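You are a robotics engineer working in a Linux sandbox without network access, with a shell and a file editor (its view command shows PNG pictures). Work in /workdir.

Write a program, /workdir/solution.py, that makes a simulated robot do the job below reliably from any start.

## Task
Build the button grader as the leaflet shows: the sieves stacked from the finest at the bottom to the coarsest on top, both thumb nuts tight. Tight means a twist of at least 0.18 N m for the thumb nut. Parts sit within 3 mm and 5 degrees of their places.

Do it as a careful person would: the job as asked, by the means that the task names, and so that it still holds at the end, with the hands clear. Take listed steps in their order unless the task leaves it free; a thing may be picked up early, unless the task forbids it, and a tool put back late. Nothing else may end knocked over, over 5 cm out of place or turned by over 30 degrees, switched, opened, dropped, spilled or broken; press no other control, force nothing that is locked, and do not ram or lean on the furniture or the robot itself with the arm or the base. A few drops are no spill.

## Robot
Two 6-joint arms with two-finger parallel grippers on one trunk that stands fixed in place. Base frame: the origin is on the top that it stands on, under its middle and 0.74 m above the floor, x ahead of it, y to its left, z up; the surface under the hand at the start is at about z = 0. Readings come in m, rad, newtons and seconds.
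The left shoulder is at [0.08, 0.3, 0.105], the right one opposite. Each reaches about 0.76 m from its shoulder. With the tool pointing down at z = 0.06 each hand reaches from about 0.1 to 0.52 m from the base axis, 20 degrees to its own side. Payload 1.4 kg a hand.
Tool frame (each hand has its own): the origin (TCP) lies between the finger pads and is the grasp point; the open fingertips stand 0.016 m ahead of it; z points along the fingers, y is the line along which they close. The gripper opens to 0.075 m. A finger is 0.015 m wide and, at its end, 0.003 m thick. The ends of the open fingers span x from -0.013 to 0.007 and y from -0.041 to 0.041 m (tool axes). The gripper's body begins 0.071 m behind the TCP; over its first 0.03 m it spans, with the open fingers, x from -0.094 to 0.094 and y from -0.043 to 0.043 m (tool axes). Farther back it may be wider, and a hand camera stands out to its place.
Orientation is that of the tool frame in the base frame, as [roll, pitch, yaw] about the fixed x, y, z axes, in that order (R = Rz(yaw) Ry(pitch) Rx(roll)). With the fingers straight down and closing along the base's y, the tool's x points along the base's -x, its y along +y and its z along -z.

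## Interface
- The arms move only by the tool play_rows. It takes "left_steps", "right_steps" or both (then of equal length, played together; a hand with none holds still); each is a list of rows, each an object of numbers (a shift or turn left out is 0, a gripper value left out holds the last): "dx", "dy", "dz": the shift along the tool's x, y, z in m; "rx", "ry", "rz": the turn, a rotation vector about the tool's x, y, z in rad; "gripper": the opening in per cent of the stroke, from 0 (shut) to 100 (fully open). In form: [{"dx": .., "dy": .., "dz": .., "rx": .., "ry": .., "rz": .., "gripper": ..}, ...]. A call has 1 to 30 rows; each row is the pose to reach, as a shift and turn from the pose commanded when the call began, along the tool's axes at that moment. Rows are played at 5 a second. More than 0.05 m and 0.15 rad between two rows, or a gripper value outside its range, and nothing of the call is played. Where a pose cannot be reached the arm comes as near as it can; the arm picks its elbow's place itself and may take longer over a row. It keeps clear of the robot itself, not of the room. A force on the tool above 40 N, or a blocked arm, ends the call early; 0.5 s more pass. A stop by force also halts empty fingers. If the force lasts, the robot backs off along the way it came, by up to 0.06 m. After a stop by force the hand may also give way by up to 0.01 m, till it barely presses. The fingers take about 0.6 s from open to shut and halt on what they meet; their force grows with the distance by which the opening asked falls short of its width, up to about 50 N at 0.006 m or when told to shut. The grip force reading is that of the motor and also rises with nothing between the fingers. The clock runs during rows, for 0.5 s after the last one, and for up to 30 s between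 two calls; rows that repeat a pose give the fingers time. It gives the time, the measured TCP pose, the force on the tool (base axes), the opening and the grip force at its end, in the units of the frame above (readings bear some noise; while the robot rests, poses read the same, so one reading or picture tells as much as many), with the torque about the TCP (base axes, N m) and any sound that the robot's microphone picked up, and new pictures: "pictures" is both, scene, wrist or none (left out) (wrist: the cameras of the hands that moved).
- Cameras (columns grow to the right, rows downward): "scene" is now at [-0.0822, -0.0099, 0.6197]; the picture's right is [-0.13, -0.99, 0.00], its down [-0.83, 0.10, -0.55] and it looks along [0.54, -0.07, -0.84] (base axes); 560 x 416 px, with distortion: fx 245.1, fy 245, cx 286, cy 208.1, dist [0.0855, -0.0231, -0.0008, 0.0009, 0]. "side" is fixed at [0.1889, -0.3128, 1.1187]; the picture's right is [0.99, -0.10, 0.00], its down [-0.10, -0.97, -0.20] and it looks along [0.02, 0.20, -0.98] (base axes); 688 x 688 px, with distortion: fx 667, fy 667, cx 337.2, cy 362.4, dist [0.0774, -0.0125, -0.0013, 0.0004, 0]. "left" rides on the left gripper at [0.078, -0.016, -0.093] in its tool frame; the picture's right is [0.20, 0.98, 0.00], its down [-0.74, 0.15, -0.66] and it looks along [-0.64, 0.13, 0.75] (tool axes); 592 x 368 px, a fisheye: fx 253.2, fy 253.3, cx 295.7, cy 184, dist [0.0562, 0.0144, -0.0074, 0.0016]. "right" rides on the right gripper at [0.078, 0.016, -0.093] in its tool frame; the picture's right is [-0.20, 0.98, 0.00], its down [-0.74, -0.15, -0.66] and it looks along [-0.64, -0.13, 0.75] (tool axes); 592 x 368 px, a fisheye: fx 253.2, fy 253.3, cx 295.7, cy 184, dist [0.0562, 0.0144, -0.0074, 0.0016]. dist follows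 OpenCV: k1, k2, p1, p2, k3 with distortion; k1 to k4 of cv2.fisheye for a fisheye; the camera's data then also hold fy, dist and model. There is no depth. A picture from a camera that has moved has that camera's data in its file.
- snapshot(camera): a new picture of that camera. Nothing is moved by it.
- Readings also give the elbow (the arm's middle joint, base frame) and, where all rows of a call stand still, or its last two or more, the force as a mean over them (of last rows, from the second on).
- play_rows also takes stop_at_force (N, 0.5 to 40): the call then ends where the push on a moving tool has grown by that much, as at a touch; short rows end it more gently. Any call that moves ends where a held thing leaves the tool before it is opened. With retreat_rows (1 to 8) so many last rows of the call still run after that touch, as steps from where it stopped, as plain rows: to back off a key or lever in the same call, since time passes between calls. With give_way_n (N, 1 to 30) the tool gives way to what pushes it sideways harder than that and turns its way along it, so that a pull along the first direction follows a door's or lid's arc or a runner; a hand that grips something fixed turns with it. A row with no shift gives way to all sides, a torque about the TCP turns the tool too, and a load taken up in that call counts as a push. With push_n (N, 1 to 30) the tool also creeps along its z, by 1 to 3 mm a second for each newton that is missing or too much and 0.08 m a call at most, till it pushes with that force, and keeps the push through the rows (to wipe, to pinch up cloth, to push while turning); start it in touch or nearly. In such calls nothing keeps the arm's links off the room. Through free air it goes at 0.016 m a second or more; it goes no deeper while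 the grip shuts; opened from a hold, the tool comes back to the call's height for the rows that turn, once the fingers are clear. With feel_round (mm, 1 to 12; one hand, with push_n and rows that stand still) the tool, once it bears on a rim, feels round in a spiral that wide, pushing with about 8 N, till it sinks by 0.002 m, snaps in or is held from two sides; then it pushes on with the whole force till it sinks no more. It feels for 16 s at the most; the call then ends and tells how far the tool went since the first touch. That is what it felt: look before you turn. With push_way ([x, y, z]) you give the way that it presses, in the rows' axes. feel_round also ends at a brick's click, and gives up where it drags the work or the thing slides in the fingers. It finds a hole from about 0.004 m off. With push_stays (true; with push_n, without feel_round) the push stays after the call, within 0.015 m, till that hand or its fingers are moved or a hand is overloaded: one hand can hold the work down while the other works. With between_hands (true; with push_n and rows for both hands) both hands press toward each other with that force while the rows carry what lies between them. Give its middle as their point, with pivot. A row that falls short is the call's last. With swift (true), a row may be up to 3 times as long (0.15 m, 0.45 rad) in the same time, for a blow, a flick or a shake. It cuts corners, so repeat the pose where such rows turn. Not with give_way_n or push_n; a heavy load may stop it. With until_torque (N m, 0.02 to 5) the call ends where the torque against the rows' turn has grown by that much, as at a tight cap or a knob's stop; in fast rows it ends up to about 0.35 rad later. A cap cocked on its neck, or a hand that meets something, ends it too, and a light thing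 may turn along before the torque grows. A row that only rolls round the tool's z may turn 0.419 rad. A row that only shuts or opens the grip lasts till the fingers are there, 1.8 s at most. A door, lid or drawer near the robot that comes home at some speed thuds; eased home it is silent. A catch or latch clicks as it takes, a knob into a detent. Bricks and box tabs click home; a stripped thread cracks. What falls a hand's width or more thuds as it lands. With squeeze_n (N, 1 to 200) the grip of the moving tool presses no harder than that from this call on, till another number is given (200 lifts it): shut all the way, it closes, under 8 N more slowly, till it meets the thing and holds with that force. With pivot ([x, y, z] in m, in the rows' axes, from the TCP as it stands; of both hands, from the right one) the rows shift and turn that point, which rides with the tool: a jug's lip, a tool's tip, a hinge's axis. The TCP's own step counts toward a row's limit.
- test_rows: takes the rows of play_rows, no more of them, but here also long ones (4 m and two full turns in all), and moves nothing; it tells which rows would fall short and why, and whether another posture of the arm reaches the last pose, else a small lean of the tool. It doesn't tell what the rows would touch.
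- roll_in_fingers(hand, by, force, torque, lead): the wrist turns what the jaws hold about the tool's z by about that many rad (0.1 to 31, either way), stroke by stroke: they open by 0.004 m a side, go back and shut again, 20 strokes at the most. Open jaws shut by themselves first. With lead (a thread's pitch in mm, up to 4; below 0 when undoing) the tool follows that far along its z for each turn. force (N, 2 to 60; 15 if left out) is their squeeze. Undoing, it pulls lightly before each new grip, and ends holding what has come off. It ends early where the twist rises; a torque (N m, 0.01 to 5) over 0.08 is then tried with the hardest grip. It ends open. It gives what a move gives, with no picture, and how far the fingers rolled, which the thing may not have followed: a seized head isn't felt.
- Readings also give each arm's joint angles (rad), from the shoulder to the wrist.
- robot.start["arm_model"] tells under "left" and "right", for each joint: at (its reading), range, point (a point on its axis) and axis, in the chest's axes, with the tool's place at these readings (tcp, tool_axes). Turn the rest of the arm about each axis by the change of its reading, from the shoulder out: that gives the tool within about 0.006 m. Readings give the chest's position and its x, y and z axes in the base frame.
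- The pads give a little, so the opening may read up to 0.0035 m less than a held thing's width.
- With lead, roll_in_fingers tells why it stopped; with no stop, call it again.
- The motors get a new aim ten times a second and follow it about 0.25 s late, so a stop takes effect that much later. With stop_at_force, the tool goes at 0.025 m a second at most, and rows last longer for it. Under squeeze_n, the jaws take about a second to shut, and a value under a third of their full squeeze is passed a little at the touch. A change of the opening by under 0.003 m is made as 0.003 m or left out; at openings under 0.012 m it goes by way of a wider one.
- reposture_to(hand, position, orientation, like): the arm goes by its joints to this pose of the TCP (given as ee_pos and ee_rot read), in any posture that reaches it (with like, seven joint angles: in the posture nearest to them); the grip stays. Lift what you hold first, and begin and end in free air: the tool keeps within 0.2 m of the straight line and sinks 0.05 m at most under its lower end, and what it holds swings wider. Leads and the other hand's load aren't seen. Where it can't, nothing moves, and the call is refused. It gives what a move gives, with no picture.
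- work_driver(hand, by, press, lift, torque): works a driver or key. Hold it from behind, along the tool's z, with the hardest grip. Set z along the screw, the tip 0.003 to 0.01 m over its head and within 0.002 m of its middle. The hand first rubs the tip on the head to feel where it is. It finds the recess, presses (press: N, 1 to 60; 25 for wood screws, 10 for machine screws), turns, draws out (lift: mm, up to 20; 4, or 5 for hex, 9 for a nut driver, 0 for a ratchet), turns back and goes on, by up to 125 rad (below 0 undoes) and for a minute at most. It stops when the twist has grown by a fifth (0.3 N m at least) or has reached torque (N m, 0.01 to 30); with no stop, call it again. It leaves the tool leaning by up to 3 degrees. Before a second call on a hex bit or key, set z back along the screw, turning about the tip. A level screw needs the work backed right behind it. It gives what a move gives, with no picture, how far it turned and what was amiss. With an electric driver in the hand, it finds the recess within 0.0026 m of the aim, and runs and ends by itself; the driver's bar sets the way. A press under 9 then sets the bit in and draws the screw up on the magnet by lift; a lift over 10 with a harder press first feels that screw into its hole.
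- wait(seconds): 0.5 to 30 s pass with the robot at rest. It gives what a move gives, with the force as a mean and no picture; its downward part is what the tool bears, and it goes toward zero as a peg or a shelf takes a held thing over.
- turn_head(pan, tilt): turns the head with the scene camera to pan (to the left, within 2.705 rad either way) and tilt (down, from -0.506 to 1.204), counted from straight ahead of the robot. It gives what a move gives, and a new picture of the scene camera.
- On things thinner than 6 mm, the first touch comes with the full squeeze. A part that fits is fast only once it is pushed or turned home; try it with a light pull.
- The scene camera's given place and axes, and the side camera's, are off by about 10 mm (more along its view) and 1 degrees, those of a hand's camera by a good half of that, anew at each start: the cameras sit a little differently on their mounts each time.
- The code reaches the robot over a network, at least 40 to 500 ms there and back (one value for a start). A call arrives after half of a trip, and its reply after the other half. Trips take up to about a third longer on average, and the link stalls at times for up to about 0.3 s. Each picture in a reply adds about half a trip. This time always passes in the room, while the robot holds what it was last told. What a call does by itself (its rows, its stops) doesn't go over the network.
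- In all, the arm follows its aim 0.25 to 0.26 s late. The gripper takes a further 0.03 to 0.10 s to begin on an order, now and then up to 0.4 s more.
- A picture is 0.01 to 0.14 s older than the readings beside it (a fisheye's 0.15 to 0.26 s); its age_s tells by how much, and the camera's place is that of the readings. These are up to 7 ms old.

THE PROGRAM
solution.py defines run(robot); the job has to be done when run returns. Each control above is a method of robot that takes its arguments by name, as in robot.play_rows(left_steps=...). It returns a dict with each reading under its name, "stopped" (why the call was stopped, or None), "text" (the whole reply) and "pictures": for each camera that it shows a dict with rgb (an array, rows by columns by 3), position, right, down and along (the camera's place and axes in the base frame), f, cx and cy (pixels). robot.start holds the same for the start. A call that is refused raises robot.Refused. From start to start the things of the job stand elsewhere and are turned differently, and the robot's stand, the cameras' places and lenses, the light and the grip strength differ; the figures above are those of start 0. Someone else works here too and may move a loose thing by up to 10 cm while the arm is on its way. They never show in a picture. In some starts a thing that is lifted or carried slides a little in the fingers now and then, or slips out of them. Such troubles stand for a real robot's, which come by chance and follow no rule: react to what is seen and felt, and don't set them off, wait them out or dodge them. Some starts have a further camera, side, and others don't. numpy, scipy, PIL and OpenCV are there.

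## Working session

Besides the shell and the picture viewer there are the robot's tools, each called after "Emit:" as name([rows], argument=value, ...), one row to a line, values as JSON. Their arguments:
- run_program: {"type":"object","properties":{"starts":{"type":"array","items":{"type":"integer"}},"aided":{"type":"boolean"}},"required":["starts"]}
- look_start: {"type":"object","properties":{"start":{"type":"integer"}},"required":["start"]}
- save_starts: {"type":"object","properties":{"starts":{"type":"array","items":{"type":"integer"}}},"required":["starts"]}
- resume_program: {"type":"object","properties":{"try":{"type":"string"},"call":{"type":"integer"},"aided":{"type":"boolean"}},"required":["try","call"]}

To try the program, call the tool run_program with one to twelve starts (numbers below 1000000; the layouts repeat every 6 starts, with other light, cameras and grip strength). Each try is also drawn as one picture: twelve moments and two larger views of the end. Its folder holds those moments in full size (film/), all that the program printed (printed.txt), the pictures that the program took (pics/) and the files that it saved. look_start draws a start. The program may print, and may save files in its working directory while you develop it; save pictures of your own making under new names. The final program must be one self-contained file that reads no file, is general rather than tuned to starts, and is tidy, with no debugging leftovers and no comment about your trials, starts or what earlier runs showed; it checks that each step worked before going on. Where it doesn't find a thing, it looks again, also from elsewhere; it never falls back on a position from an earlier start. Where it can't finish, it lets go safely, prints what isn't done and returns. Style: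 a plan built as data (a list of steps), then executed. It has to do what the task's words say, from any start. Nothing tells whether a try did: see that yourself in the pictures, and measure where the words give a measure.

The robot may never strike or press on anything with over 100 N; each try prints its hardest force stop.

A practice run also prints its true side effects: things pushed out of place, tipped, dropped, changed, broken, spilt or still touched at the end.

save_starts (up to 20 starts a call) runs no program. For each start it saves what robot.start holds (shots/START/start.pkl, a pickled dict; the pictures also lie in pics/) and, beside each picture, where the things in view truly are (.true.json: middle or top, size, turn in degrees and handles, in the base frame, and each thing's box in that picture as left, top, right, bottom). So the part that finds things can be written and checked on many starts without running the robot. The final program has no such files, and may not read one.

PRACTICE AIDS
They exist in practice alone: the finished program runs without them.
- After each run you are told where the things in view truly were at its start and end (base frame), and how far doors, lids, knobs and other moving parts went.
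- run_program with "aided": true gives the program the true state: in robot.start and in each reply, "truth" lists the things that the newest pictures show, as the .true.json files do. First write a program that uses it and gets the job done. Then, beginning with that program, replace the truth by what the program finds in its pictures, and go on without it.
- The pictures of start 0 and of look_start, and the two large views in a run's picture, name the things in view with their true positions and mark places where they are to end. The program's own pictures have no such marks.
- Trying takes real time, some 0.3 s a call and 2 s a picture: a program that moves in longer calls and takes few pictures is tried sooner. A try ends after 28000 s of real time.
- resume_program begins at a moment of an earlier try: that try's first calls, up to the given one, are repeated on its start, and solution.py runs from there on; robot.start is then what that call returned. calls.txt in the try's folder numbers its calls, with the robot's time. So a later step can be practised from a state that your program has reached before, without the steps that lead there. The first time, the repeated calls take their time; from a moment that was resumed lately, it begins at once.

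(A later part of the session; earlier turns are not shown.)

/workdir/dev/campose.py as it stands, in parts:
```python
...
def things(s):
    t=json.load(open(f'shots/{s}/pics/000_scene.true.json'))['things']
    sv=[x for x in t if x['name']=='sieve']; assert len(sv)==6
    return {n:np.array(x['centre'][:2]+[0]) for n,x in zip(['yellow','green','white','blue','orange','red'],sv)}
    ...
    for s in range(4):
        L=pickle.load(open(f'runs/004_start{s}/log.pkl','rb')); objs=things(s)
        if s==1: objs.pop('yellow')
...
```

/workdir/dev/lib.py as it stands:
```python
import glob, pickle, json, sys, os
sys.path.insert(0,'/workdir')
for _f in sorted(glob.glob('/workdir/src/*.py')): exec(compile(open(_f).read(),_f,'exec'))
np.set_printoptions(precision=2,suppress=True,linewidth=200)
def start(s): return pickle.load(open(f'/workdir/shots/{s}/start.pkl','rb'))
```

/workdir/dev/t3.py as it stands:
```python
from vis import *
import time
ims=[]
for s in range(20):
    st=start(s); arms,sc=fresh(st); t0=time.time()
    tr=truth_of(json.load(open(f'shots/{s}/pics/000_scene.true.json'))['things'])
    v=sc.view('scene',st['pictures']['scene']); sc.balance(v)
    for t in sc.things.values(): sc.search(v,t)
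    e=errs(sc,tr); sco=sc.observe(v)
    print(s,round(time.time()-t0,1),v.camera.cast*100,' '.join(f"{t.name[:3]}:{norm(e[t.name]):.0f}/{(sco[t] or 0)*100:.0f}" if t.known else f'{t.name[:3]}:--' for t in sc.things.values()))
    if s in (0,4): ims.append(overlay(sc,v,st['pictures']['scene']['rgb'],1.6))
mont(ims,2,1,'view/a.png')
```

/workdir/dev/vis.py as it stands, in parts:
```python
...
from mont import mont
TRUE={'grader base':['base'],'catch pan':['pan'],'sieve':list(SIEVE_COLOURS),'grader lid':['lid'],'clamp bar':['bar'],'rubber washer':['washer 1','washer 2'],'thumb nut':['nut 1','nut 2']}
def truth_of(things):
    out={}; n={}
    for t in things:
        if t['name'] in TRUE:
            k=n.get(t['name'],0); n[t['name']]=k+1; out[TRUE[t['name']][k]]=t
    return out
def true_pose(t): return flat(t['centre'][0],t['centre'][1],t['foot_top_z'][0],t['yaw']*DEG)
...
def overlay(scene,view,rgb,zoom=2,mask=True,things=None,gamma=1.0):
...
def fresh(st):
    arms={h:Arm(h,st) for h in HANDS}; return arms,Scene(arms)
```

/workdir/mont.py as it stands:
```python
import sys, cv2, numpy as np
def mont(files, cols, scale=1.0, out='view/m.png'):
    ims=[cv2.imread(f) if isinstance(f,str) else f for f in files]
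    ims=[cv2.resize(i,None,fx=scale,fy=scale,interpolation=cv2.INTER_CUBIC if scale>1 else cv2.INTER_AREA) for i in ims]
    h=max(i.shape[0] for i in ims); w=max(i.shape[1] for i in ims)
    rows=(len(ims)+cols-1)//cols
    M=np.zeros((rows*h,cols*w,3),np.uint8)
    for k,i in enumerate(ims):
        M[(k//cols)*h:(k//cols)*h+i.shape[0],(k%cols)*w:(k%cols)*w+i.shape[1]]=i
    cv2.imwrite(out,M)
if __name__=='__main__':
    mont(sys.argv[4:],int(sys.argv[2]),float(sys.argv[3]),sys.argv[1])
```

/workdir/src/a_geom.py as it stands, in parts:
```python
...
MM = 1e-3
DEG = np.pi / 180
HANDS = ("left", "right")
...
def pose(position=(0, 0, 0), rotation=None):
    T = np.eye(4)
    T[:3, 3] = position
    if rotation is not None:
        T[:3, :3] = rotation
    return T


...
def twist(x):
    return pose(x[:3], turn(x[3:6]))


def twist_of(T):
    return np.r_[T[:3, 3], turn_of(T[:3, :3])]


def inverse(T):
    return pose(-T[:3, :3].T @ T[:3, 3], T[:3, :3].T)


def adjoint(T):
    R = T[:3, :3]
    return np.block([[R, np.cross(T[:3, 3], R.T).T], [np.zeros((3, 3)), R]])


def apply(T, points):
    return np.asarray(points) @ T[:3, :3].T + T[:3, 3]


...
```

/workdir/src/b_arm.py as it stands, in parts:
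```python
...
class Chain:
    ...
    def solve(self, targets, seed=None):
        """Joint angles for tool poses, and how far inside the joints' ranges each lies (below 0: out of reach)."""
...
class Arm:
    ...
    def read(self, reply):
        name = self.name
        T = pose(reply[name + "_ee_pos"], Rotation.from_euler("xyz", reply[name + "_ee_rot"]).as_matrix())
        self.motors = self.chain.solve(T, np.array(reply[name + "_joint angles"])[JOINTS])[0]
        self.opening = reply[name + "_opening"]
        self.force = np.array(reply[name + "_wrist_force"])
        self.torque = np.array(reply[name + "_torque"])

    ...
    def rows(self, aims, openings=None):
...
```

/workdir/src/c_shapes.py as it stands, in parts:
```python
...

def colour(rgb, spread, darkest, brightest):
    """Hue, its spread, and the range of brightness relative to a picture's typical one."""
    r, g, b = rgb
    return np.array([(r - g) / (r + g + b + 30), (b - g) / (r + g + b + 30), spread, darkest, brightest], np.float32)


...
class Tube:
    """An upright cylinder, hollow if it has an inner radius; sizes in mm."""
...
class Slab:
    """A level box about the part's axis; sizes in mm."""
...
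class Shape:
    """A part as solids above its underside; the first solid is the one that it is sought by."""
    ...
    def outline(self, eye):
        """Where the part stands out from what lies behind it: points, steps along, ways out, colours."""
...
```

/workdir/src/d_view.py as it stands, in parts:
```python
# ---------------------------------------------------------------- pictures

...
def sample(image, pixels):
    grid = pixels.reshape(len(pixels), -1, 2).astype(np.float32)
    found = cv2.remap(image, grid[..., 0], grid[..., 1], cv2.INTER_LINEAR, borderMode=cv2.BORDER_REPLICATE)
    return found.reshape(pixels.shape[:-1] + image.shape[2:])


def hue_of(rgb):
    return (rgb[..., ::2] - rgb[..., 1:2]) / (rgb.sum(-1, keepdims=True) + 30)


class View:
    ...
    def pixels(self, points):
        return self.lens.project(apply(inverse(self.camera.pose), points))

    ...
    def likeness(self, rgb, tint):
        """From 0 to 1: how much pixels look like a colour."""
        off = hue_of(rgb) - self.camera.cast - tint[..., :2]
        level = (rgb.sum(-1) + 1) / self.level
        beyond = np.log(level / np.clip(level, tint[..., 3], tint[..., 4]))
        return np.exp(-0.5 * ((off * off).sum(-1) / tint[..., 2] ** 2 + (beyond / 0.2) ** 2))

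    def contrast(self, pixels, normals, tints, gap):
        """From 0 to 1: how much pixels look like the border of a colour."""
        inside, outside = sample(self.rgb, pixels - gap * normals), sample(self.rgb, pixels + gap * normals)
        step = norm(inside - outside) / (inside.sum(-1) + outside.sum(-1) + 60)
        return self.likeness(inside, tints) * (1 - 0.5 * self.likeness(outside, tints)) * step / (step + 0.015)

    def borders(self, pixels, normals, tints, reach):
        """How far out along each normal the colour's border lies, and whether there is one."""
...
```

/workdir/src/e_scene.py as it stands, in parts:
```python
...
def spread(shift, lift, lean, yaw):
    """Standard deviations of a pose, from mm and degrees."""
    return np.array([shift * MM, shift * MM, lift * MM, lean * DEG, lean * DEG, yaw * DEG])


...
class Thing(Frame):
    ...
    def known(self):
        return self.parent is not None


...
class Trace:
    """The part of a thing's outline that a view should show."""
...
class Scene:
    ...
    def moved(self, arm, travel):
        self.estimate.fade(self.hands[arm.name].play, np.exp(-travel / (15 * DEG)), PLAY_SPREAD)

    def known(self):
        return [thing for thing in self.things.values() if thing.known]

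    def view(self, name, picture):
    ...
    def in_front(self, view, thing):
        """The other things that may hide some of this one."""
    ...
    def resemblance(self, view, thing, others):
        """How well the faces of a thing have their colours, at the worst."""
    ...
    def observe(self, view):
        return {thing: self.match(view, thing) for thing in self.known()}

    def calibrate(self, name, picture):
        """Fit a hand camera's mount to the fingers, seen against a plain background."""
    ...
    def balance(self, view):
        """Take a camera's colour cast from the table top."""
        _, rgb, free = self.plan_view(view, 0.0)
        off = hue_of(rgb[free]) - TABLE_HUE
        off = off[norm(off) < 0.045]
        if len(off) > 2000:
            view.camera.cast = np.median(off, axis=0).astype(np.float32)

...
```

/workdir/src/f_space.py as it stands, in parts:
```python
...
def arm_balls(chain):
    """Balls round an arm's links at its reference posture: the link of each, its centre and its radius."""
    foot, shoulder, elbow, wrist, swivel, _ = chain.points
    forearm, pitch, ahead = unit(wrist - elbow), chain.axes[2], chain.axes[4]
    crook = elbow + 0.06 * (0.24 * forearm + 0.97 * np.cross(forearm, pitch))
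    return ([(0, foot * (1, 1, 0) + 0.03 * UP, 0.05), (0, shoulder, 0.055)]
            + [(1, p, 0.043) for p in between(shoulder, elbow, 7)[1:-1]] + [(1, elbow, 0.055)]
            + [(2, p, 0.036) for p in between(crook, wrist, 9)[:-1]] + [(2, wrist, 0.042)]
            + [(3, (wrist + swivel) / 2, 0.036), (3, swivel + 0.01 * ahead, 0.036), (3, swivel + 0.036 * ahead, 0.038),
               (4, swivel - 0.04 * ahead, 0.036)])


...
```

```bash
cd /workdir && cat > dev/t4.py <<'EOF'
from vis import *
import collections
S=collections.defaultdict(list); ims=[]; SC=collections.defaultdict(list)
for s in range(20):
    st=start(s); arms,sc=fresh(st)
    tr=truth_of(json.load(open(f'shots/{s}/pics/000_scene.true.json'))['things'])
    v=sc.view('scene',st['pictures']['scene']); sc.balance(v)
    for k,t in tr.items(): sc.things[k].put(Ground,true_pose(t),spread(.3,.1,.1,.3))
    r=sc.observe(v); r=sc.observe(v)
    for t in sc.known():
        o=sc.in_front(v,t); T=Trace(v,t,o)
        if r[t] is not None: SC[t.name.split()[0]].append((r[t],sc.resemblance(v,t,o)))
        if T.share<0.6: continue
        m=(T.tints==t.shape.solids[0].tint).all(1)
        for kind,c in (('in',sample(v.rgb,(T.pixels-1.5*T.normals)[m])),('face',sample(v.rgb,v.pixels(apply(t.pose,t.shape.solids[0].face))))):
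            if len(c): S[t.name.split()[0],kind].append(np.c_[hue_of(c)-v.camera.cast,c.sum(1)/v.level])
    if s in (0,): ims.append(overlay(sc,v,st['pictures']['scene']['rgb'],3)[400:950])
for k,v in S.items():
    v=np.vstack(v); t=sc.things.get(k[0],sc.things.get(k[0]+' 1')).shape.solids[0].tint
    print(k,'proto',t[:2],'a',np.percentile(v[:,0],[10,50,90]),'b',np.percentile(v[:,1],[10,50,90]),'L',np.percentile(v[:,2],[10,50,90]), np.round(np.median(SC[k[0]],0),2))
mont(ims,1,1,'view/a.png')
EOF
python3 dev/t4.py
```

```text
('base', 'in') proto [-0.11 -0.05] a [-0.09 -0.08 -0.07] b [-0.    0.01  0.03] L [0.41 0.49 0.6 ] [0.72 0.59]
('base', 'face') proto [-0.11 -0.05] a [-0.1  -0.09 -0.07] b [-0.03 -0.02 -0.01] L [0.36 0.43 0.51] [0.72 0.59]
('yellow', 'in') proto [ 0.12 -0.33] a [0.03 0.05 0.07] b [-0.23 -0.18 -0.11] L [0.48 0.78 1.08] [0.05 0.04]
('yellow', 'face') proto [ 0.12 -0.33] a [0.01 0.03 0.04] b [-0.16 -0.12 -0.06] L [0.77 0.9  1.04] [0.05 0.04]
('white', 'in') proto [-0.    0.01] a [-0.02 -0.01 -0.01] b [0.   0.01 0.02] L [0.73 1.08 1.49] [0.91 0.63]
('white', 'face') proto [-0.    0.01] a [-0.03 -0.02 -0.01] b [0.01 0.02 0.03] L [0.9  1.09 1.33] [0.91 0.63]
('blue', 'in') proto [-0.11  0.38] a [-0.11 -0.09 -0.05] b [0.12 0.22 0.26] L [0.35 0.5  0.68] [0.1  0.06]
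('blue', 'face') proto [-0.11  0.38] a [-0.08 -0.07 -0.06] b [0.13 0.15 0.19] L [0.49 0.62 0.78] [0.1  0.06]
('orange', 'in') proto [ 0.32 -0.19] a [0.1  0.16 0.21] b [-0.1  -0.06 -0.02] L [0.34 0.74 0.96] [0. 0.]
('orange', 'face') proto [ 0.32 -0.19] a [0.06 0.1  0.14] b [-0.06 -0.03  0.  ] L [0.74 0.87 1.  ] [0. 0.]
('red', 'in') proto [0.49 0.02] a [0.13 0.25 0.35] b [0.01 0.02 0.03] L [0.28 0.45 0.68] [0. 0.]
('red', 'face') proto [0.49 0.02] a [0.11 0.16 0.21] b [0.02 0.03 0.04] L [0.44 0.55 0.69] [0. 0.]
('bar', 'in') proto [ 0.12 -0.13] a [0.03 0.05 0.07] b [-0.08 -0.06 -0.03] L [0.59 0.83 0.99] [0.51 0.36]
('bar', 'face') proto [ 0.12 -0.13] a [0.04 0.07 0.08] b [-0.1  -0.09 -0.04] L [0.75 0.88 1.03] [0.51 0.36]
('lid', 'in') proto [-0.01  0.01] a [-0.04 -0.03 -0.03] b [0.03 0.03 0.04] L [0.77 0.86 1.01] [0.97 0.62]
('lid', 'face') proto [-0.01  0.01] a [-0.03 -0.03 -0.02] b [0.02 0.03 0.03] L [0.37 0.77 0.91] [0.97 0.62]
('pan', 'in') proto [-0.01  0.01] a [-0.04 -0.03 -0.03] b [0.03 0.04 0.04] L [0.54 0.68 0.85] [0.38 0.39]
('pan', 'face') proto [-0.01  0.01] a [-0.04 -0.04 -0.03] b [0.03 0.04 0.05] L [0.63 0.74 0.86] [0.38 0.39]
('washer', 'in') proto [0.   0.02] a [-0.06 -0.05 -0.04] b [0.05 0.06 0.07] L [0.18 0.28 0.4 ] [1.   0.58]
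('washer', 'face') proto [0.   0.02] a [-0.05 -0.04 -0.02] b [0.03 0.05 0.06] L [0.17 0.26 0.48] [1.   0.58]
('nut', 'in') proto [ 0.13 -0.28] a [0.02 0.05 0.06] b [-0.18 -0.15 -0.11] L [0.39 0.7  1.1 ] [0.87 0.58]
('nut', 'face') proto [ 0.13 -0.28] a [0.04 0.07 0.08] b [-0.23 -0.21 -0.15] L [0.52 0.99 1.11] [0.87 0.58]
('green', 'in') proto [-0.38 -0.32] a [-0.21 -0.19 -0.12] b [-0.14 -0.11 -0.06] L [0.29 0.51 0.68] [0. 0.]
('green', 'face') proto [-0.38 -0.32] a [-0.17 -0.15 -0.13] b [-0.1  -0.07 -0.04] L [0.45 0.57 0.66] [0. 0.]
```

View /workdir/view/a.png

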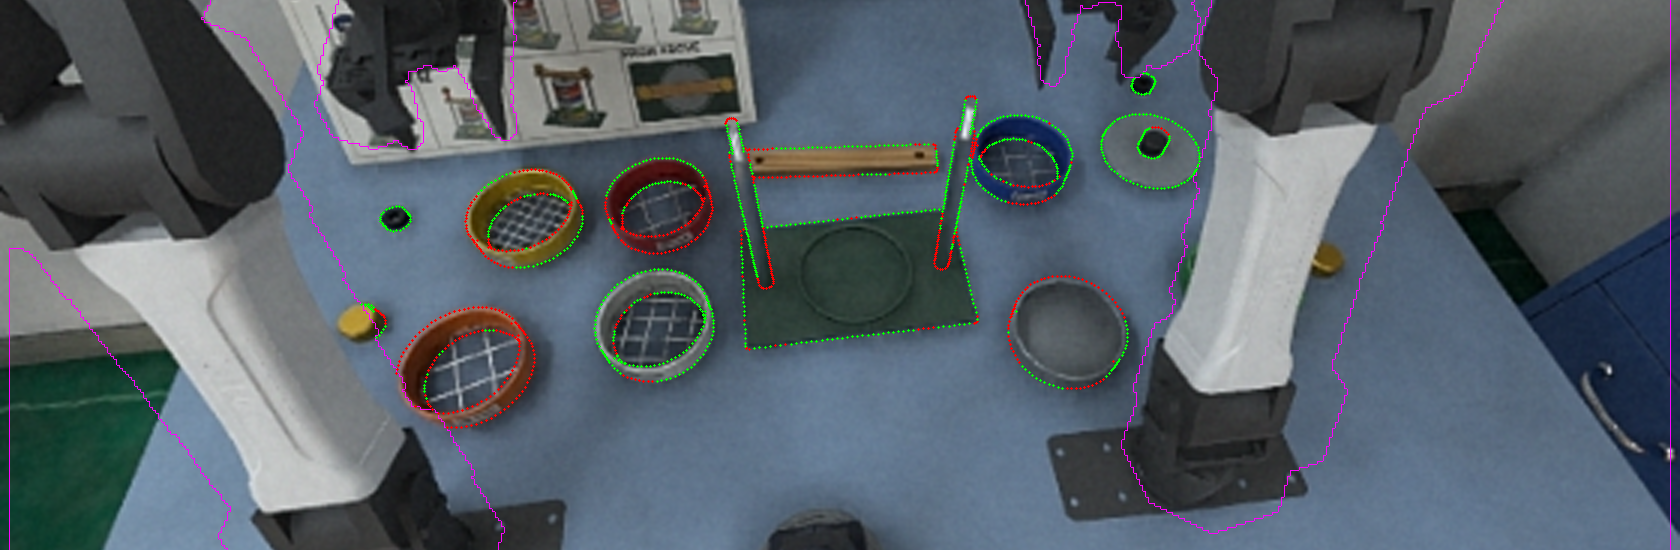

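```bash
cd /workdir && python3 - <<'EOF'
s=open('src/c_shapes.py').read()
a=s.index('def colour'); b=s.index('HAIR =')
s=s[:a]+'''# Hue at a blurred border, full hue, spread of the hue, least and greatest brightness relative to the picture's.
COLOURS = {name: np.array(values, np.float32) for name, values in {
    "yellow": (0.025, -0.12, 0.11, -0.35, 0.04, 0.2, 3.0),
    "green": (-0.14, -0.07, -0.38, -0.30, 0.04, 0.1, 2.0),
    "white": (-0.02, 0.022, 0.0, 0.0, 0.018, 0.75, 5.0),
    "blue": (-0.085, 0.17, -0.12, 0.40, 0.035, 0.1, 2.0),
    "orange": (0.11, -0.05, 0.33, -0.19, 0.04, 0.2, 3.0),
    "red": (0.13, 0.03, 0.50, 0.02, 0.04, 0.1, 2.0),
    "grey": (-0.032, 0.035, -0.015, 0.015, 0.013, 0.45, 1.5),
    "steel": (-0.03, 0.035, 0.0, 0.0, 0.022, 0.4, 5.0),
    "black": (-0.04, 0.05, 0.0, 0.0, 0.035, 0.01, 0.33),
    "finger": (-0.02, 0.02, 0.0, 0.0, 0.06, 0.01, 0.6),
    "moss": (-0.08, 0.01, -0.11, -0.04, 0.022, 0.2, 0.8),
    "wood": (0.04, -0.06, 0.12, -0.14, 0.028, 0.3, 2.0),
    "brass": (0.04, -0.14, 0.14, -0.33, 0.04, 0.2, 3.0)}.items()}
'''+s[b:]
open('src/c_shapes.py','w').write(s)
s=open('src/d_view.py').read()
a=s.index('        off = hue_of(rgb) - self.camera.cast'); b=s.index('    def contrast')
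s=s[:a]+'''        off, span = hue_of(rgb) - self.camera.cast - tint[..., :2], tint[..., 2:4] - tint[..., :2]
        off = off - span * np.clip((off * span).sum(-1) / (span * span).sum(-1), 0, 1)[..., None]
        level = (rgb.sum(-1) + 1) / self.level
        beyond = np.log(level / np.clip(level, tint[..., 5], tint[..., 6]))
        return np.exp(-0.5 * ((off * off).sum(-1) / tint[..., 4] ** 2 + (beyond / 0.2) ** 2))

'''+s[b:]
open('src/d_view.py','w').write(s)
s=open('src/f_space.py').read()
s=s.replace("(1, p, 0.043)","(1, p, 0.037)")
open('src/f_space.py','w').write(s)
EOF
python3 dev/t3.py
cat > dev/t5.py <<'EOF'
from vis import *
import collections,time
S=collections.defaultdict(list); SC=collections.defaultdict(list); ims=[]
for s in range(4):
    L=pickle.load(open(f'runs/004_start{s}/log.pkl','rb')); arms,sc=fresh(L[0]); t0=time.time()
    tr=truth_of(json.load(open(f'shots/{s}/pics/000_scene.true.json'))['things'])
    v=sc.view('scene',L[0]['pictures']['scene']); sc.balance(v)
    for k,t in tr.items(): sc.things[k].put(Ground,true_pose(t),spread(.3,.1,.1,.3))
    def rd(d):
        for h,a in arms.items():
            m=a.motors; a.read(d); sc.moved(a,np.abs(a.motors-m))
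    for d in [d for d in L if d.get('tag')=='finger'][:3]:
        rd(d); print([round(sc.calibrate(h,d['pictures'][h]),2) for h in HANDS],end=' ')
    print([sc.estimate.x[sc.cameras[h].at]*[1e3,1e3,1e3,57,57,57] for h in HANDS]); PL=[]
    for i,d in enumerate([d for d in L[1:] if d.get('tag')!='finger']):
        rd(d)
        for h in HANDS:
            v=sc.view(h,d['pictures'][h])
            if i==0: sc.balance(v)
            r=sc.observe(v); PL.append(arms[h].play/DEG)
            for t in sc.known():
                if r[t] is None: continue
                o=sc.in_front(v,t); T=Trace(v,t,o); SC[t.name.split()[0]].append((r[t],sc.resemblance(v,t,o)))
                m=(T.tints==t.shape.solids[0].tint).all(1)
                if m.any() and T.share>0.6: c=sample(v.rgb,(T.pixels-2.5*T.normals)[m]); S[t.name.split()[0]].append(np.c_[hue_of(c)-v.camera.cast,c.sum(1)/v.level])
            if s==0 and i in (4,13): ims.append(overlay(sc,v,d['pictures'][h]['rgb'],1.5))
    print(s,round(time.time()-t0),'off',[arms[h].offset/DEG for h in HANDS],'play',np.std(PL,0),'\n  mount',[sc.estimate.x[sc.cameras[h].at]*[1e3,1e3,1e3,57,57,57] for h in HANDS])
for k,v in S.items():
    v=np.vstack(v); print(k,'a',np.percentile(v[:,0],[10,50,90]),'b',np.percentile(v[:,1],[10,50,90]),'L',np.percentile(v[:,2],[10,50,90]), np.round(np.percentile(SC[k],[10,50],axis=0).T.ravel(),2),len(SC[k]))
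mont(ims,2,1,'view/a.png')
EOF
python3 dev/t5.py
```

```text
0 2.1 [ 0.42 -1.14] bas:9/79 yel:5/89 gre:-- whi:8/88 blu:6/83 ora:7/75 red:7/97 bar:5/91 lid:5/93 pan:734/72 nut:8/94 nut:-- was:8/100 was:7/100
1 2.1 [-0.74  0.57] bas:13/79 yel:15/72 gre:11/91 whi:13/88 blu:13/74 ora:14/71 red:15/81 bar:14/94 lid:15/90 pan:-- nut:11/97 nut:15/96 was:16/100 was:354/60
2 2.0 [ 0.71 -1.54] bas:11/74 yel:11/80 gre:-- whi:11/95 blu:10/81 ora:13/88 red:12/91 bar:10/90 lid:10/100 pan:-- nut:13/100 nut:305/68 was:14/100 was:10/0
3 2.1 [-0.06  0.68] bas:11/79 yel:11/85 gre:-- whi:10/91 blu:13/88 ora:9/70 red:11/89 bar:12/96 lid:14/99 pan:9/71 nut:10/98 nut:-- was:10/100 was:15/94
4 2.0 [-0.01 -0.95] bas:8/82 yel:6/86 gre:12/77 whi:8/91 blu:7/81 ora:-- red:4/90 bar:7/83 lid:7/100 pan:7/82 nut:12/95 nut:419/66 was:11/100 was:--
5 2.1 [ 0.84 -1.7 ] bas:7/78 yel:2/82 gre:11/86 whi:3/94 blu:7/82 ora:2/78 red:3/92 bar:-- lid:9/98 pan:11/77 nut:1/97 nut:-- was:1/100 was:--
6 2.1 [ 0.56 -0.19] bas:13/81 yel:12/88 gre:-- whi:11/92 blu:18/83 ora:8/86 red:13/88 bar:15/86 lid:20/86 pan:10/72 nut:8/98 nut:357/65 was:10/100 was:314/61
7 2.1 [ 1.01 -1.3 ] bas:8/74 yel:12/77 gre:12/66 whi:6/89 blu:16/79 ora:9/73 red:11/85 bar:12/79 lid:16/83 pan:-- nut:16/94 nut:11/91 was:13/100 was:495/62
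8 2.2 [-0.12  0.63] bas:2/80 yel:5/87 gre:-- whi:4/90 blu:6/84 ora:2/92 red:3/91 bar:7/71 lid:8/87 pan:-- nut:5/100 nut:-- was:304/68 was:307/0
9 2.4 [-0.47  2.3 ] bas:6/80 yel:4/84 gre:10/83 whi:6/89 blu:8/81 ora:5/78 red:4/95 bar:7/97 lid:6/100 pan:11/71 nut:5/97 nut:-- was:5/100 was:7/100
10 2.3 [ 1.94 -2.23] bas:3/82 yel:4/88 gre:5/86 whi:4/89 blu:2/85 ora:-- red:4/95 bar:1/88 lid:3/100 pan:-- nut:3/98 nut:-- was:3/100 was:422/68
11 2.6 [ 1.38 -1.28] bas:8/81 yel:1/80 gre:14/94 whi:6/90 blu:9/81 ora:3/63 red:4/84 bar:-- lid:10/98 pan:14/78 nut:3/98 nut:423/55 was:2/100 was:493/62
12 2.3 [ 0.83 -0.74] bas:9/77 yel:14/77 gre:8/94 whi:11/93 blu:11/77 ora:14/71 red:12/83 bar:25/89 lid:11/94 pan:-- nut:17/97 nut:-- was:18/100 was:302/55
13 2.4 [0.44 0.25] bas:5/82 yel:5/82 gre:7/92 whi:6/95 blu:6/77 ora:6/91 red:5/91 bar:4/83 lid:5/70 pan:6/95 nut:5/99 nut:7/99 was:6/100 was:499/81
14 2.3 [ 0.8  -1.16] bas:16/79 yel:14/80 gre:25/62 whi:14/92 blu:17/82 ora:15/93 red:15/89 bar:16/93 lid:17/95 pan:17/86 nut:14/96 nut:300/60 was:20/100 was:487/69
15 2.3 [ 0.21 -1.33] bas:8/81 yel:10/86 gre:10/79 whi:10/93 blu:10/85 ora:10/79 red:9/88 bar:9/95 lid:8/100 pan:-- nut:10/98 nut:281/60 was:11/100 was:491/62
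16 2.3 [ 1.26 -0.46] bas:27/79 yel:25/85 gre:30/72 whi:26/87 blu:28/80 ora:-- red:26/83 bar:25/72 lid:25/100 pan:25/90 nut:28/96 nut:-- was:29/100 was:413/0
17 2.3 [ 1.65 -1.17] bas:17/82 yel:20/84 gre:13/100 whi:20/91 blu:14/80 ora:22/75 red:20/88 bar:-- lid:9/95 pan:-- nut:25/96 nut:-- was:25/100 was:289/64
18 2.4 [ 0.1  -0.69] bas:6/79 yel:7/80 gre:-- whi:6/92 blu:5/83 ora:6/75 red:6/85 bar:4/73 lid:3/100 pan:8/75 nut:8/98 nut:345/64 was:8/100 was:570/72
19 2.4 [ 0.87 -1.21] bas:2/74 yel:2/87 gre:7/94 whi:3/92 blu:3/73 ora:2/87 red:1/87 bar:3/94 lid:4/98 pan:-- nut:1/100 nut:7/96 was:1/100 was:--
[np.float64(1.0), np.float64(1.0)] [np.float64(1.0), np.float64(1.0)] [np.float64(1.0), np.float64(1.0)] [array([ 0.93, -0.29,  2.34, -0.17, -0.23,  0.09]), array([-4.96,  1.45,  5.44,  0.02, -0.1 , -0.09])]
0 8 off [array([-0.48,  0.17, -0.14,  0.37,  0.04,  2.3 ]), array([-0.6 , -0.8 ,  0.72, -0.83,  0.04,  1.11])] play [0.18 0.21 0.27 0.35 0.31 0.34] 
  mount [array([ 1.46, -0.52,  2.4 , -0.29, -0.51,  0.02]), array([-4.83,  1.7 ,  5.29,  0.13, -0.18, -0.13])]
[np.float64(1.0), np.float64(1.0)] [np.float64(1.0), np.float64(1.0)] [np.float64(1.0), np.float64(1.0)] [array([ 4.83,  2.24, -1.5 ,  0.37,  0.67,  0.53]), array([ 1.69,  1.36, -7.91, -0.33, -0.2 , -0.44])]
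1 8 off [array([-0.26, -0.96,  0.74, -0.79,  0.34,  1.41]), array([ 1.53,  2.25, -2.13,  2.44,  2.7 , -0.04])] play [0.2  0.25 0.38 0.31 0.31 0.31] 
  mount [array([ 5.17,  2.33, -1.54,  0.42,  0.51,  0.52]), array([ 1.87,  1.43, -7.79, -0.25, -0.29, -0.44])]
[np.float64(1.0), np.float64(1.0)] [np.float64(1.0), np.float64(1.0)] [np.float64(1.0), np.float64(1.0)] [array([ 0.22,  0.2 ,  9.59, -0.06,  0.23,  0.18]), array([ -2.28,  -6.35, -14.16,   0.25,  -0.04,  -0.23])]
2 8 off [array([ 0.65, -0.46,  0.45, -0.2 ,  0.82, -3.84]), array([ 0.6 ,  1.66, -1.37,  1.38,  0.85, -3.32])] play [0.19 0.16 0.29 0.23 0.28 0.39] 
  mount [array([ 0.43,  0.09,  9.63, -0.12,  0.12,  0.17]), array([ -2.09,  -6.31, -14.04,   0.3 ,  -0.14,  -0.29])]
[np.float64(1.0), np.float64(1.0)] [np.float64(1.0), np.float64(1.0)] [np.float64(1.0), np.float64(1.0)] [array([-6.54,  0.06,  4.18,  0.32, -0.33,  0.47]), array([-2.24, -9.66, 16.99, -0.3 ,  0.34,  0.41])]
3 8 off [array([-1.59, -3.41,  3.05, -3.38, -2.27, -1.15]), array([ 0.67,  1.25, -1.18,  1.33,  1.27, -1.11])] play [0.24 0.26 0.45 0.46 0.28 0.34] 
  mount [array([-5.85, -0.02,  4.02,  0.27, -0.68,  0.41]), array([-2.02, -9.66, 17.03, -0.29,  0.21,  0.38])]
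yellow a [-0.05  0.05  0.07] b [-0.25 -0.2   0.06] L [0.4  0.88 1.15] [0.03 0.74 0.2  0.94] 114
red a [0.18 0.3  0.36] b [0.   0.01 0.03] L [0.23 0.49 0.71] [0.63 0.79 0.79 0.94] 115
nut a [0.01 0.06 0.07] b [-0.21 -0.18 -0.11] L [0.36 0.67 1.29] [0.48 0.85 0.78 0.97] 170
washer a [-0.05 -0.03 -0.02] b [0.02 0.04 0.06] L [0.13 0.25 0.34] [0.95 1.   0.8  0.94] 190
blue a [-0.11 -0.09 -0.05] b [0.13 0.23 0.28] L [0.29 0.52 0.81] [0.47 0.65 0.6  0.93] 130
bar a [0.05 0.07 0.08] b [-0.09 -0.08 -0.06] L [0.51 0.87 1.21] [0.8  0.94 0.98 0.99] 160
lid a [-0.04 -0.03 -0.03] b [0.02 0.03 0.03] L [0.84 1.04 1.14] [0.35 0.76 0.29 0.69] 119
green a [-0.22 -0.18 -0.1 ] b [-0.16 -0.11 -0.04] L [0.31 0.66 0.87] [0.47 0.65 0.73 0.88] 94
white a [-0.02 -0.01 -0.  ] b [-0.    0.01  0.02] L [0.51 1.   1.63] [0.57 0.74 0.49 1.  ] 79
orange a [0.12 0.18 0.22] b [-0.12 -0.08 -0.03] L [0.33 0.74 1.04] [0.5  0.69 0.69 0.91] 81
pan a [-0.05 -0.03 -0.03] b [0.02 0.03 0.05] L [0.38 0.9  1.22] [0.39 0.86 0.6  0.92] 74
base a [-0.09 -0.07 -0.06] b [-0.01  0.    0.03] L [0.28 0.56 0.83] [0.64 0.83 0.64 1.  ] 132
```

View /workdir/view/a.png

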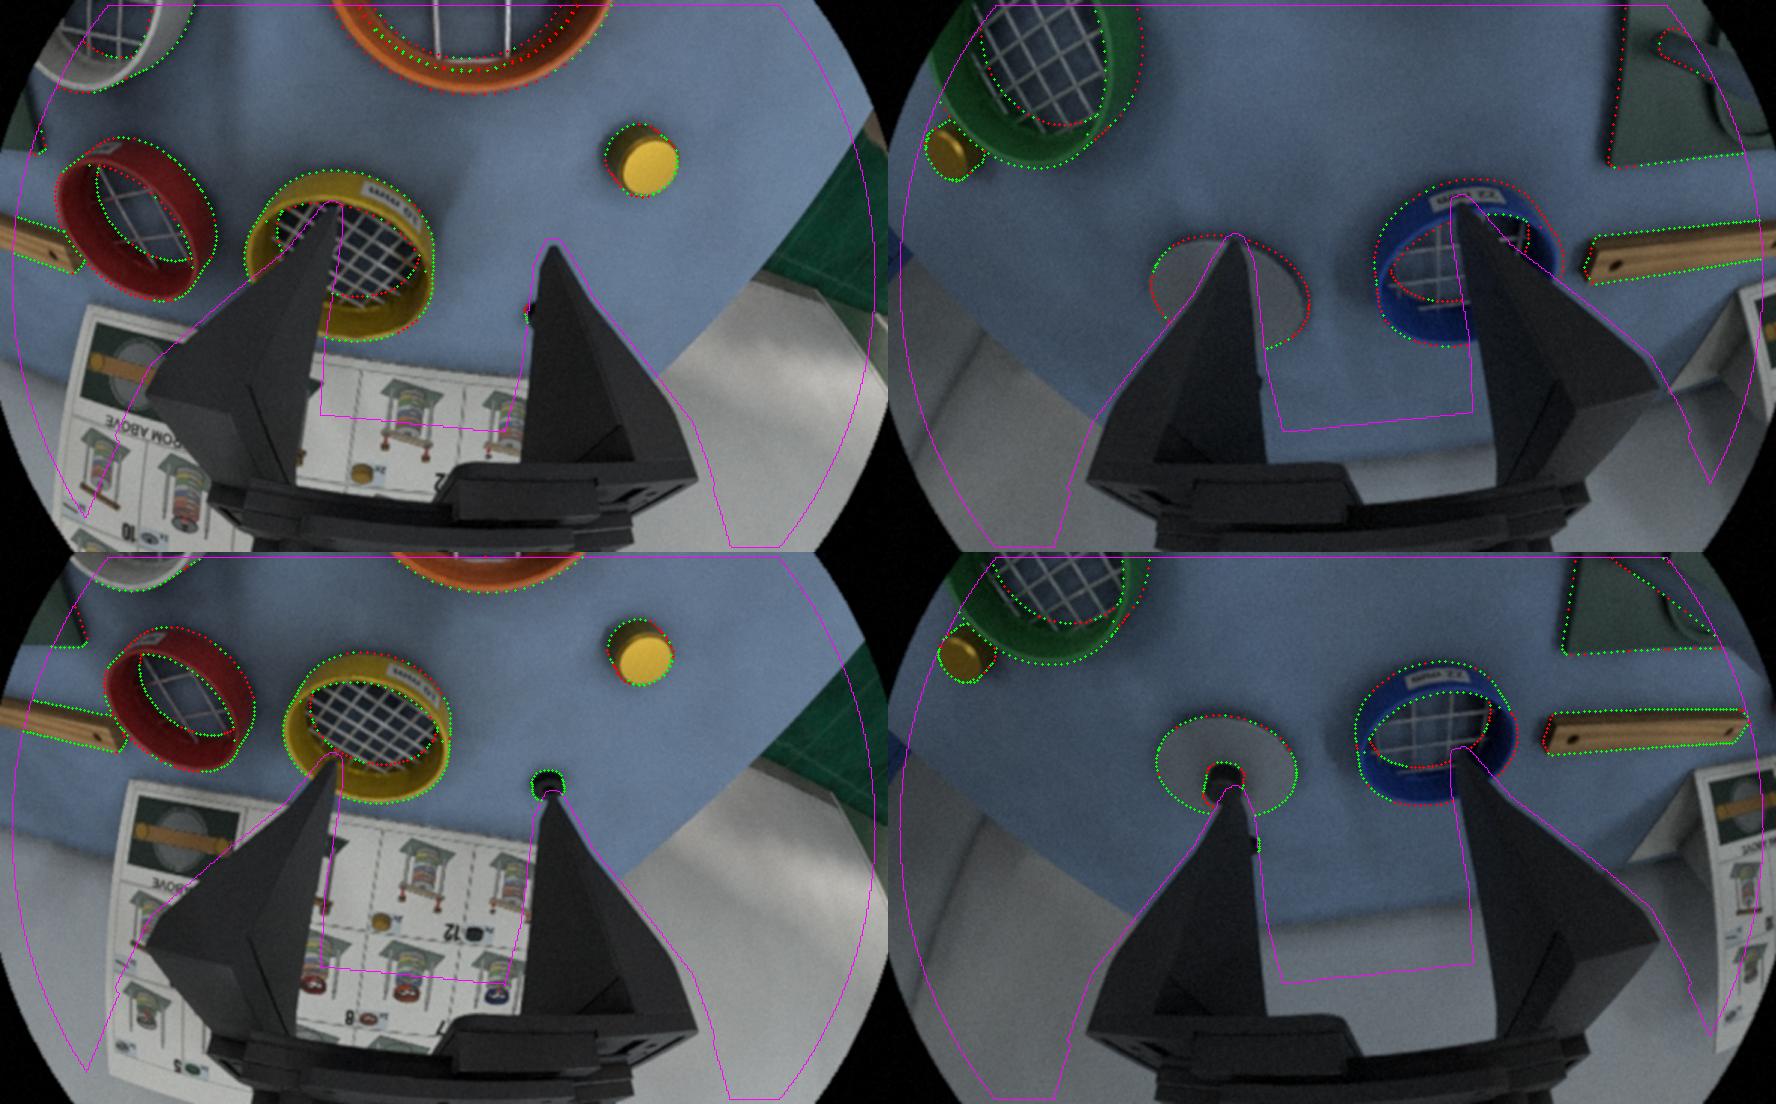

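```bash
cd /workdir && python3 -c "
import pickle,cv2,numpy as np
from mont import mont
L=pickle.load(open('runs/009_start0/log.pkl','rb'))
def G(tag,cam): return (255*([l['pic']['rgb'][...,::-1] for l in L if l['tag']==tag and l['cam']==cam][0]/255)**0.7).astype(np.uint8)
z=lambda i,k:cv2.resize(cv2.rotate(i,cv2.ROTATE_180),None,fx=k,fy=k,interpolation=cv2.INTER_CUBIC)
ims=[z(G('yellow open','left')[30:220,70:320],2.2),z(G('yellow 0 35 0.45','right')[130:240,260:400],3.9),z(G('yellow -90 90 0.38','right')[160:270,240:380],3.9)]
L=pickle.load(open('runs/011_start0/log.pkl','rb'))
i=(255*(L[3]['pic']['rgb'][...,::-1]/255)**0.6).astype(np.uint8)
ims+=[z(i[0:130,230:400],3.2)]
L=pickle.load(open('runs/004_start0/log.pkl','rb')); D=[d for d in L[1:] if d.get('tag')!='finger']
g=lambda i:(255*(i[...,::-1]/255)**0.7).astype(np.uint8)
ims+=[z(g(D[4]['pictures']['left']['rgb'])[0:140,210:420],2.6), z(g(D[13]['pictures']['right']['rgb'])[90:200,160:300],3.9)]
mont(ims,3,1,'view/a.png')
"
```

```text
(no output)
```

View /workdir/view/a.png

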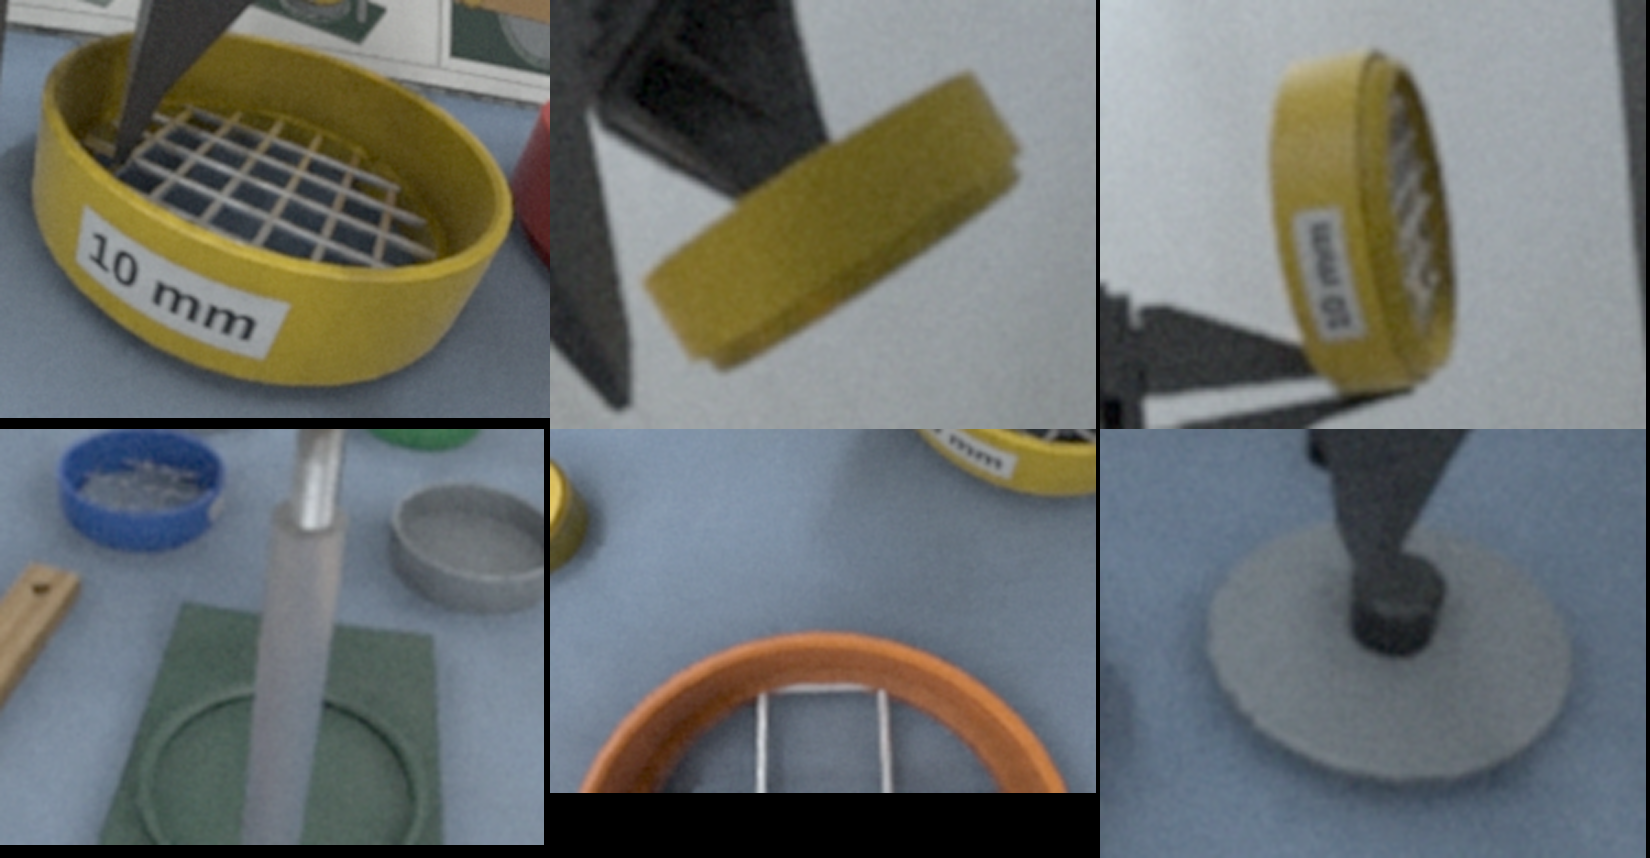

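```bash
cd /workdir && cat > dev/dims.py <<'EOF'
from vis import *
from scipy.spatial import cKDTree
D=dict(sR=50,sri=47,sz0=6,srs=46,srsi=43,szs=8,sH=30,pR=50,pH=26,pz0=0.01,lR=50,lz0=6,lz1=9,lk=11,lH=28,nR=16,nH=18,nc=2,wR=11.5,wH=10,pt=8,pr=7,sh=202,sr=4,st=237,px=86,bL=216,bW=128,rL=208,rW=28,rH=14)
D={k:v+0.0137*(1+i/7) for i,(k,v) in enumerate(D.items())}
def shapes(d):
    o={t:Shape(Tube(t,d['sR'],d['sz0'],d['sH'],inner=d['sri']),Tube(t,d['srs'],0,d['szs'],inner=d['srsi'])) for t in SIEVE_COLOURS}
    o['base']=Shape(Slab('moss',d['bL'],d['bW'],0,d['pt']),*(Tube('steel',d['pr'],d['pt'],d['sh'],x=x) for x in (-d['px'],d['px'])),*(Tube('steel',d['sr'],d['sh'],d['st'],x=x) for x in (-d['px'],d['px'])),period=np.pi)
    o['pan']=Shape(Tube('grey',d['pR'],d['pz0'],d['pH'],inner=47),Tube('grey',47,0,3))
    o['lid']=Shape(Tube('grey',d['lR'],d['lz0'],d['lz1']),Tube('grey',46,0,d['lz0']),Tube('black',d['lk'],d['lz1'],d['lH']))
    o['bar']=Shape(Slab('wood',d['rL'],d['rW'],0,d['rH']),period=np.pi)
    o['washer 1']=o['washer 2']=Shape(Tube('black',d['wR'],0,d['wH']))
    o['nut 1']=o['nut 2']=Shape(Tube('brass',d['nR']-d['nc'],d['nH']-d['nc'],d['nH']),Tube('brass',d['nR'],0,d['nH']-d['nc']))
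    return o
OWN={'s':list(SIEVE_COLOURS),'p':['pan'],'l':['lid'],'n':['nut 1','nut 2'],'w':['washer 1','washer 2'],'r':['bar'],'b':['base']}
def owners(k): return ['base'] if k in('pt','pr','sh','sr','st','px') else OWN[k[0]]
class Cam: pass
views=[]; objs={}
SH=shapes(D)
def add(s,sc,v,r,h):
    c=Cam(); c.pose=v.camera.pose.copy(); c.cast=v.camera.cast; c.slopes=np.zeros((6,STATES)); v.camera=c
    seen=[t.name for t in r if (r[t] or 0)>0.4]
    if len(seen)>=2: v.rgb=v.rgb.astype(np.float16); views.append(dict(s=s,h=h,v=v,seen=seen,C0=c.pose.copy(),motors=sc.hands[h].arm.motors.copy(),M=M0[s,h]))
scs={};M0={}
for s in range(4):
    L=pickle.load(open(f'runs/004_start{s}/log.pkl','rb')); arms,sc=fresh(L[0]); scs[s]=sc
    tr=truth_of(json.load(open(f'shots/{s}/pics/000_scene.true.json'))['things'])
    for k,t in tr.items(): sc.things[k].shape=SH[k]; sc.things[k].put(Ground,true_pose(t),spread(.3,.1,.1,.3))
    def rd(d):
        for h,a in arms.items():
            m=a.motors; a.read(d); sc.moved(a,np.abs(a.motors-m))
    for d in [d for d in L if d.get('tag')=='finger'][:3]:
        rd(d); [sc.calibrate(h,d['pictures'][h]) for h in HANDS]
    for h in HANDS: M0[s,h]=sc.cameras[h].local
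    for i,d in enumerate([d for d in L[1:] if d.get('tag')!='finger']):
        rd(d)
        for h in HANDS:
            v=sc.view(h,d['pictures'][h])
            if i==0: sc.balance(v)
            add(s,sc,v,sc.observe(v),h)
    if s==0:
        for run,tags in (('009',['yellow open']),('010',['open','hover'])):
            for l in pickle.load(open(f'runs/{run}_start0/log.pkl','rb')):
                if l['tag'] in tags and l['cam']=='left':
                    for h,a in arms.items(): a.motors=l['motors'][h]; a.opening=l['opening'][h]; sc.moved(a,np.ones(6))
                    v=sc.view('left',l['pic'])
                    if l['tag']=='hover': v.clear[100:400,250:340]=0
                    r=sc.observe(v); print(l['tag'],{t.name:round(x,2) for t,x in r.items() if x}); add(s,sc,v,r,'left')
    for k,t in tr.items(): sc.things[k].put(Ground,true_pose(t),spread(.3,.1,.1,.3))
keys=list(D); names=list(SH); nv=len(views); no=4*14*3; N=nv*6+no+len(keys)+1; bias=0; D0=dict(D)
for it in range(6):
    SH=shapes(D); SP={k:shapes({**D,k:D[k]+0.002}) for k in keys}
    for sc in scs.values():
        for t in sc.things.values(): t.shape=SH[t.name]
    H=np.zeros((N,N)); g=np.zeros(N); R=[]
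    for i,w in enumerate(views):
        v=w['v']; v.rgb=v.rgb.astype(np.float32); sc=scs[w['s']]
        for n in w['seen']:
            t=sc.things[n]; tr=Trace(v,t,sc.in_front(v,t))
            if len(tr.pixels)<8: continue
            off,ok=v.borders(tr.pixels,tr.normals,tr.tints,4.0 if it<2 else 2.0); off=off-bias; R.append(off[ok])
            T=t.pose; eye=apply(inverse(T),v.camera.pose[:3,3]); P=t.shape.outline(eye)[0]; P=P[cKDTree(v.pixels(apply(T,P))).query(tr.pixels)[1]]
            ks=[k for k in keys if n in owners(k)]; cols=[]
            for k in ks:
                Q=SP[k][n].outline(eye)[0]; dd,j=cKDTree(Q).query(P); cols.append((dd<1e-5)*(((Q[j]-P)@T[:3,:3].T)*tr.rows[:,:3]).sum(1)/0.002)
            A=np.c_[-tr.rows@adjoint(v.camera.pose),(tr.rows@adjoint(T))[:,[0,1,5]],np.array(cols).T,np.ones(len(off))]
            o=nv*6+(w['s']*14+names.index(n))*3; ix=np.r_[i*6:i*6+6,o:o+3,[nv*6+no+keys.index(k) for k in ks],N-1]
            W=ok*tr.weights/(1+(off/(1.2 if it<2 else 0.5))**2)/0.7**2
            H[np.ix_(ix,ix)]+=A.T@(W[:,None]*A); g[ix]+=A.T@(W*off)
        v.rgb=v.rgb.astype(np.float16)
        p=1/spread(5,5,1.5,1.5)**2; H[range(i*6,i*6+6),range(i*6,i*6+6)]+=p; g[i*6:i*6+6]+=p*twist_of(inverse(v.camera.pose)@w['C0'])
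    for s,sc in scs.items():
        for j,n in enumerate(names):
            o=nv*6+(s*14+j)*3; p=1/np.array([.3*MM,.3*MM,.3*DEG])**2; H[range(o,o+3),range(o,o+3)]+=p; g[o:o+3]-=p*sc.estimate.x[sc.things[n].at][[0,1,5]]
    for j,k in enumerate(keys): p=1/(0.3 if k in('sR','sH','pR','pH','lR','lH','nH','wH','st','bL','bW','rL','rW','rH') else 3)**2; H[nv*6+no+j,nv*6+no+j]+=p; g[nv*6+no+j]+=p*(D0[k]-D[k])
    H[-1,-1]+=1; dx=np.linalg.solve(H,g)
    for i,w in enumerate(views): w['v'].camera.pose=w['v'].camera.pose@twist(dx[i*6:i*6+6])
    for s,sc in scs.items():
        for j,n in enumerate(names): o=nv*6+(s*14+j)*3; sc.estimate.x[sc.things[n].at.start+np.array([0,1,5])]+=dx[o:o+3]
    for j,k in enumerate(keys): D[k]+=dx[nv*6+no+j]
    bias+=dx[-1]; R=np.concatenate(R); print(it,len(R),np.median(np.abs(R)),bias)
C=np.linalg.inv(H); sd=np.sqrt(np.diag(C))[nv*6+no:]
print(' '.join(f'{k}={D[k]:.1f}({e:.1f})' for k,e in zip(keys,sd)))
pickle.dump([dict(s=w['s'],h=w['h'],C=w['v'].camera.pose,cov=C[i*6:i*6+6,i*6:i*6+6],motors=w['motors'],M=w['M']) for i,w in enumerate(views)],open('dev/cams.pkl','wb'))
EOF
time python3 dev/dims.py
```

```text
yellow open {'yellow': np.float64(0.64), 'red': np.float64(0.86), 'nut 1': np.float64(0.58), 'washer 1': np.float64(1.0)}
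open {'yellow': np.float64(0.62), 'orange': np.float64(0.84), 'nut 1': np.float64(0.74)}
hover {'base': np.float64(0.87), 'yellow': np.float64(0.62), 'green': np.float64(0.58), 'blue': np.float64(0.86), 'red': np.float64(0.69), 'bar': np.float64(0.96), 'lid': np.float64(0.69), 'washer 2': np.float64(1.0)}
hover {'base': np.float64(0.88), 'yellow': np.float64(0.64), 'green': np.float64(0.53), 'blue': np.float64(0.84), 'red': np.float64(0.67), 'bar': np.float64(0.98), 'lid': np.float64(0.76), 'washer 1': np.float64(1.0), 'washer 2': np.float64(0.95)}
hover {'base': np.float64(0.87), 'yellow': np.float64(0.71), 'green': np.float64(0.63), 'blue': np.float64(0.82), 'red': np.float64(0.68), 'bar': np.float64(0.96), 'lid': np.float64(0.72), 'washer 1': np.float64(0.88), 'washer 2': np.float64(1.0)}
0 120025 0.6275984346866608 -0.2639998487874808
1 122295 0.3323237962767424 -0.33221789490860987
2 119842 0.3162674121558666 -0.3009453704624295
3 121362 0.2885977732992589 -0.27709835139206657
4 120007 0.27349658938952676 -0.2672062996982471
5 119793 0.26507741852876404 -0.26177905555398673
sR=49.8(0.0) sri=46.9(0.0) sz0=5.4(0.0) srs=45.6(0.0) srsi=42.8(0.0) szs=8.5(0.3) sH=29.4(0.0) pR=50.0(0.0) pH=25.4(0.1) pz0=1.8(0.3) lR=49.6(0.0) lz0=6.4(0.1) lz1=9.2(0.1) lk=12.1(0.0) lH=26.9(0.1) nR=15.7(0.0) nH=16.9(0.1) nc=1.1(0.0) wR=11.6(0.0) wH=8.8(0.1) pt=8.3(0.1) pr=7.2(0.0) sh=202.4(0.2) sr=3.6(0.1) st=236.5(0.2) px=86.1(0.1) bL=213.1(0.1) bW=128.2(0.1) rL=207.8(0.1) rW=27.6(0.1) rH=14.1(0.1)
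real	1m43.411s
user	2m11.246s
sys	0m0.499s
```

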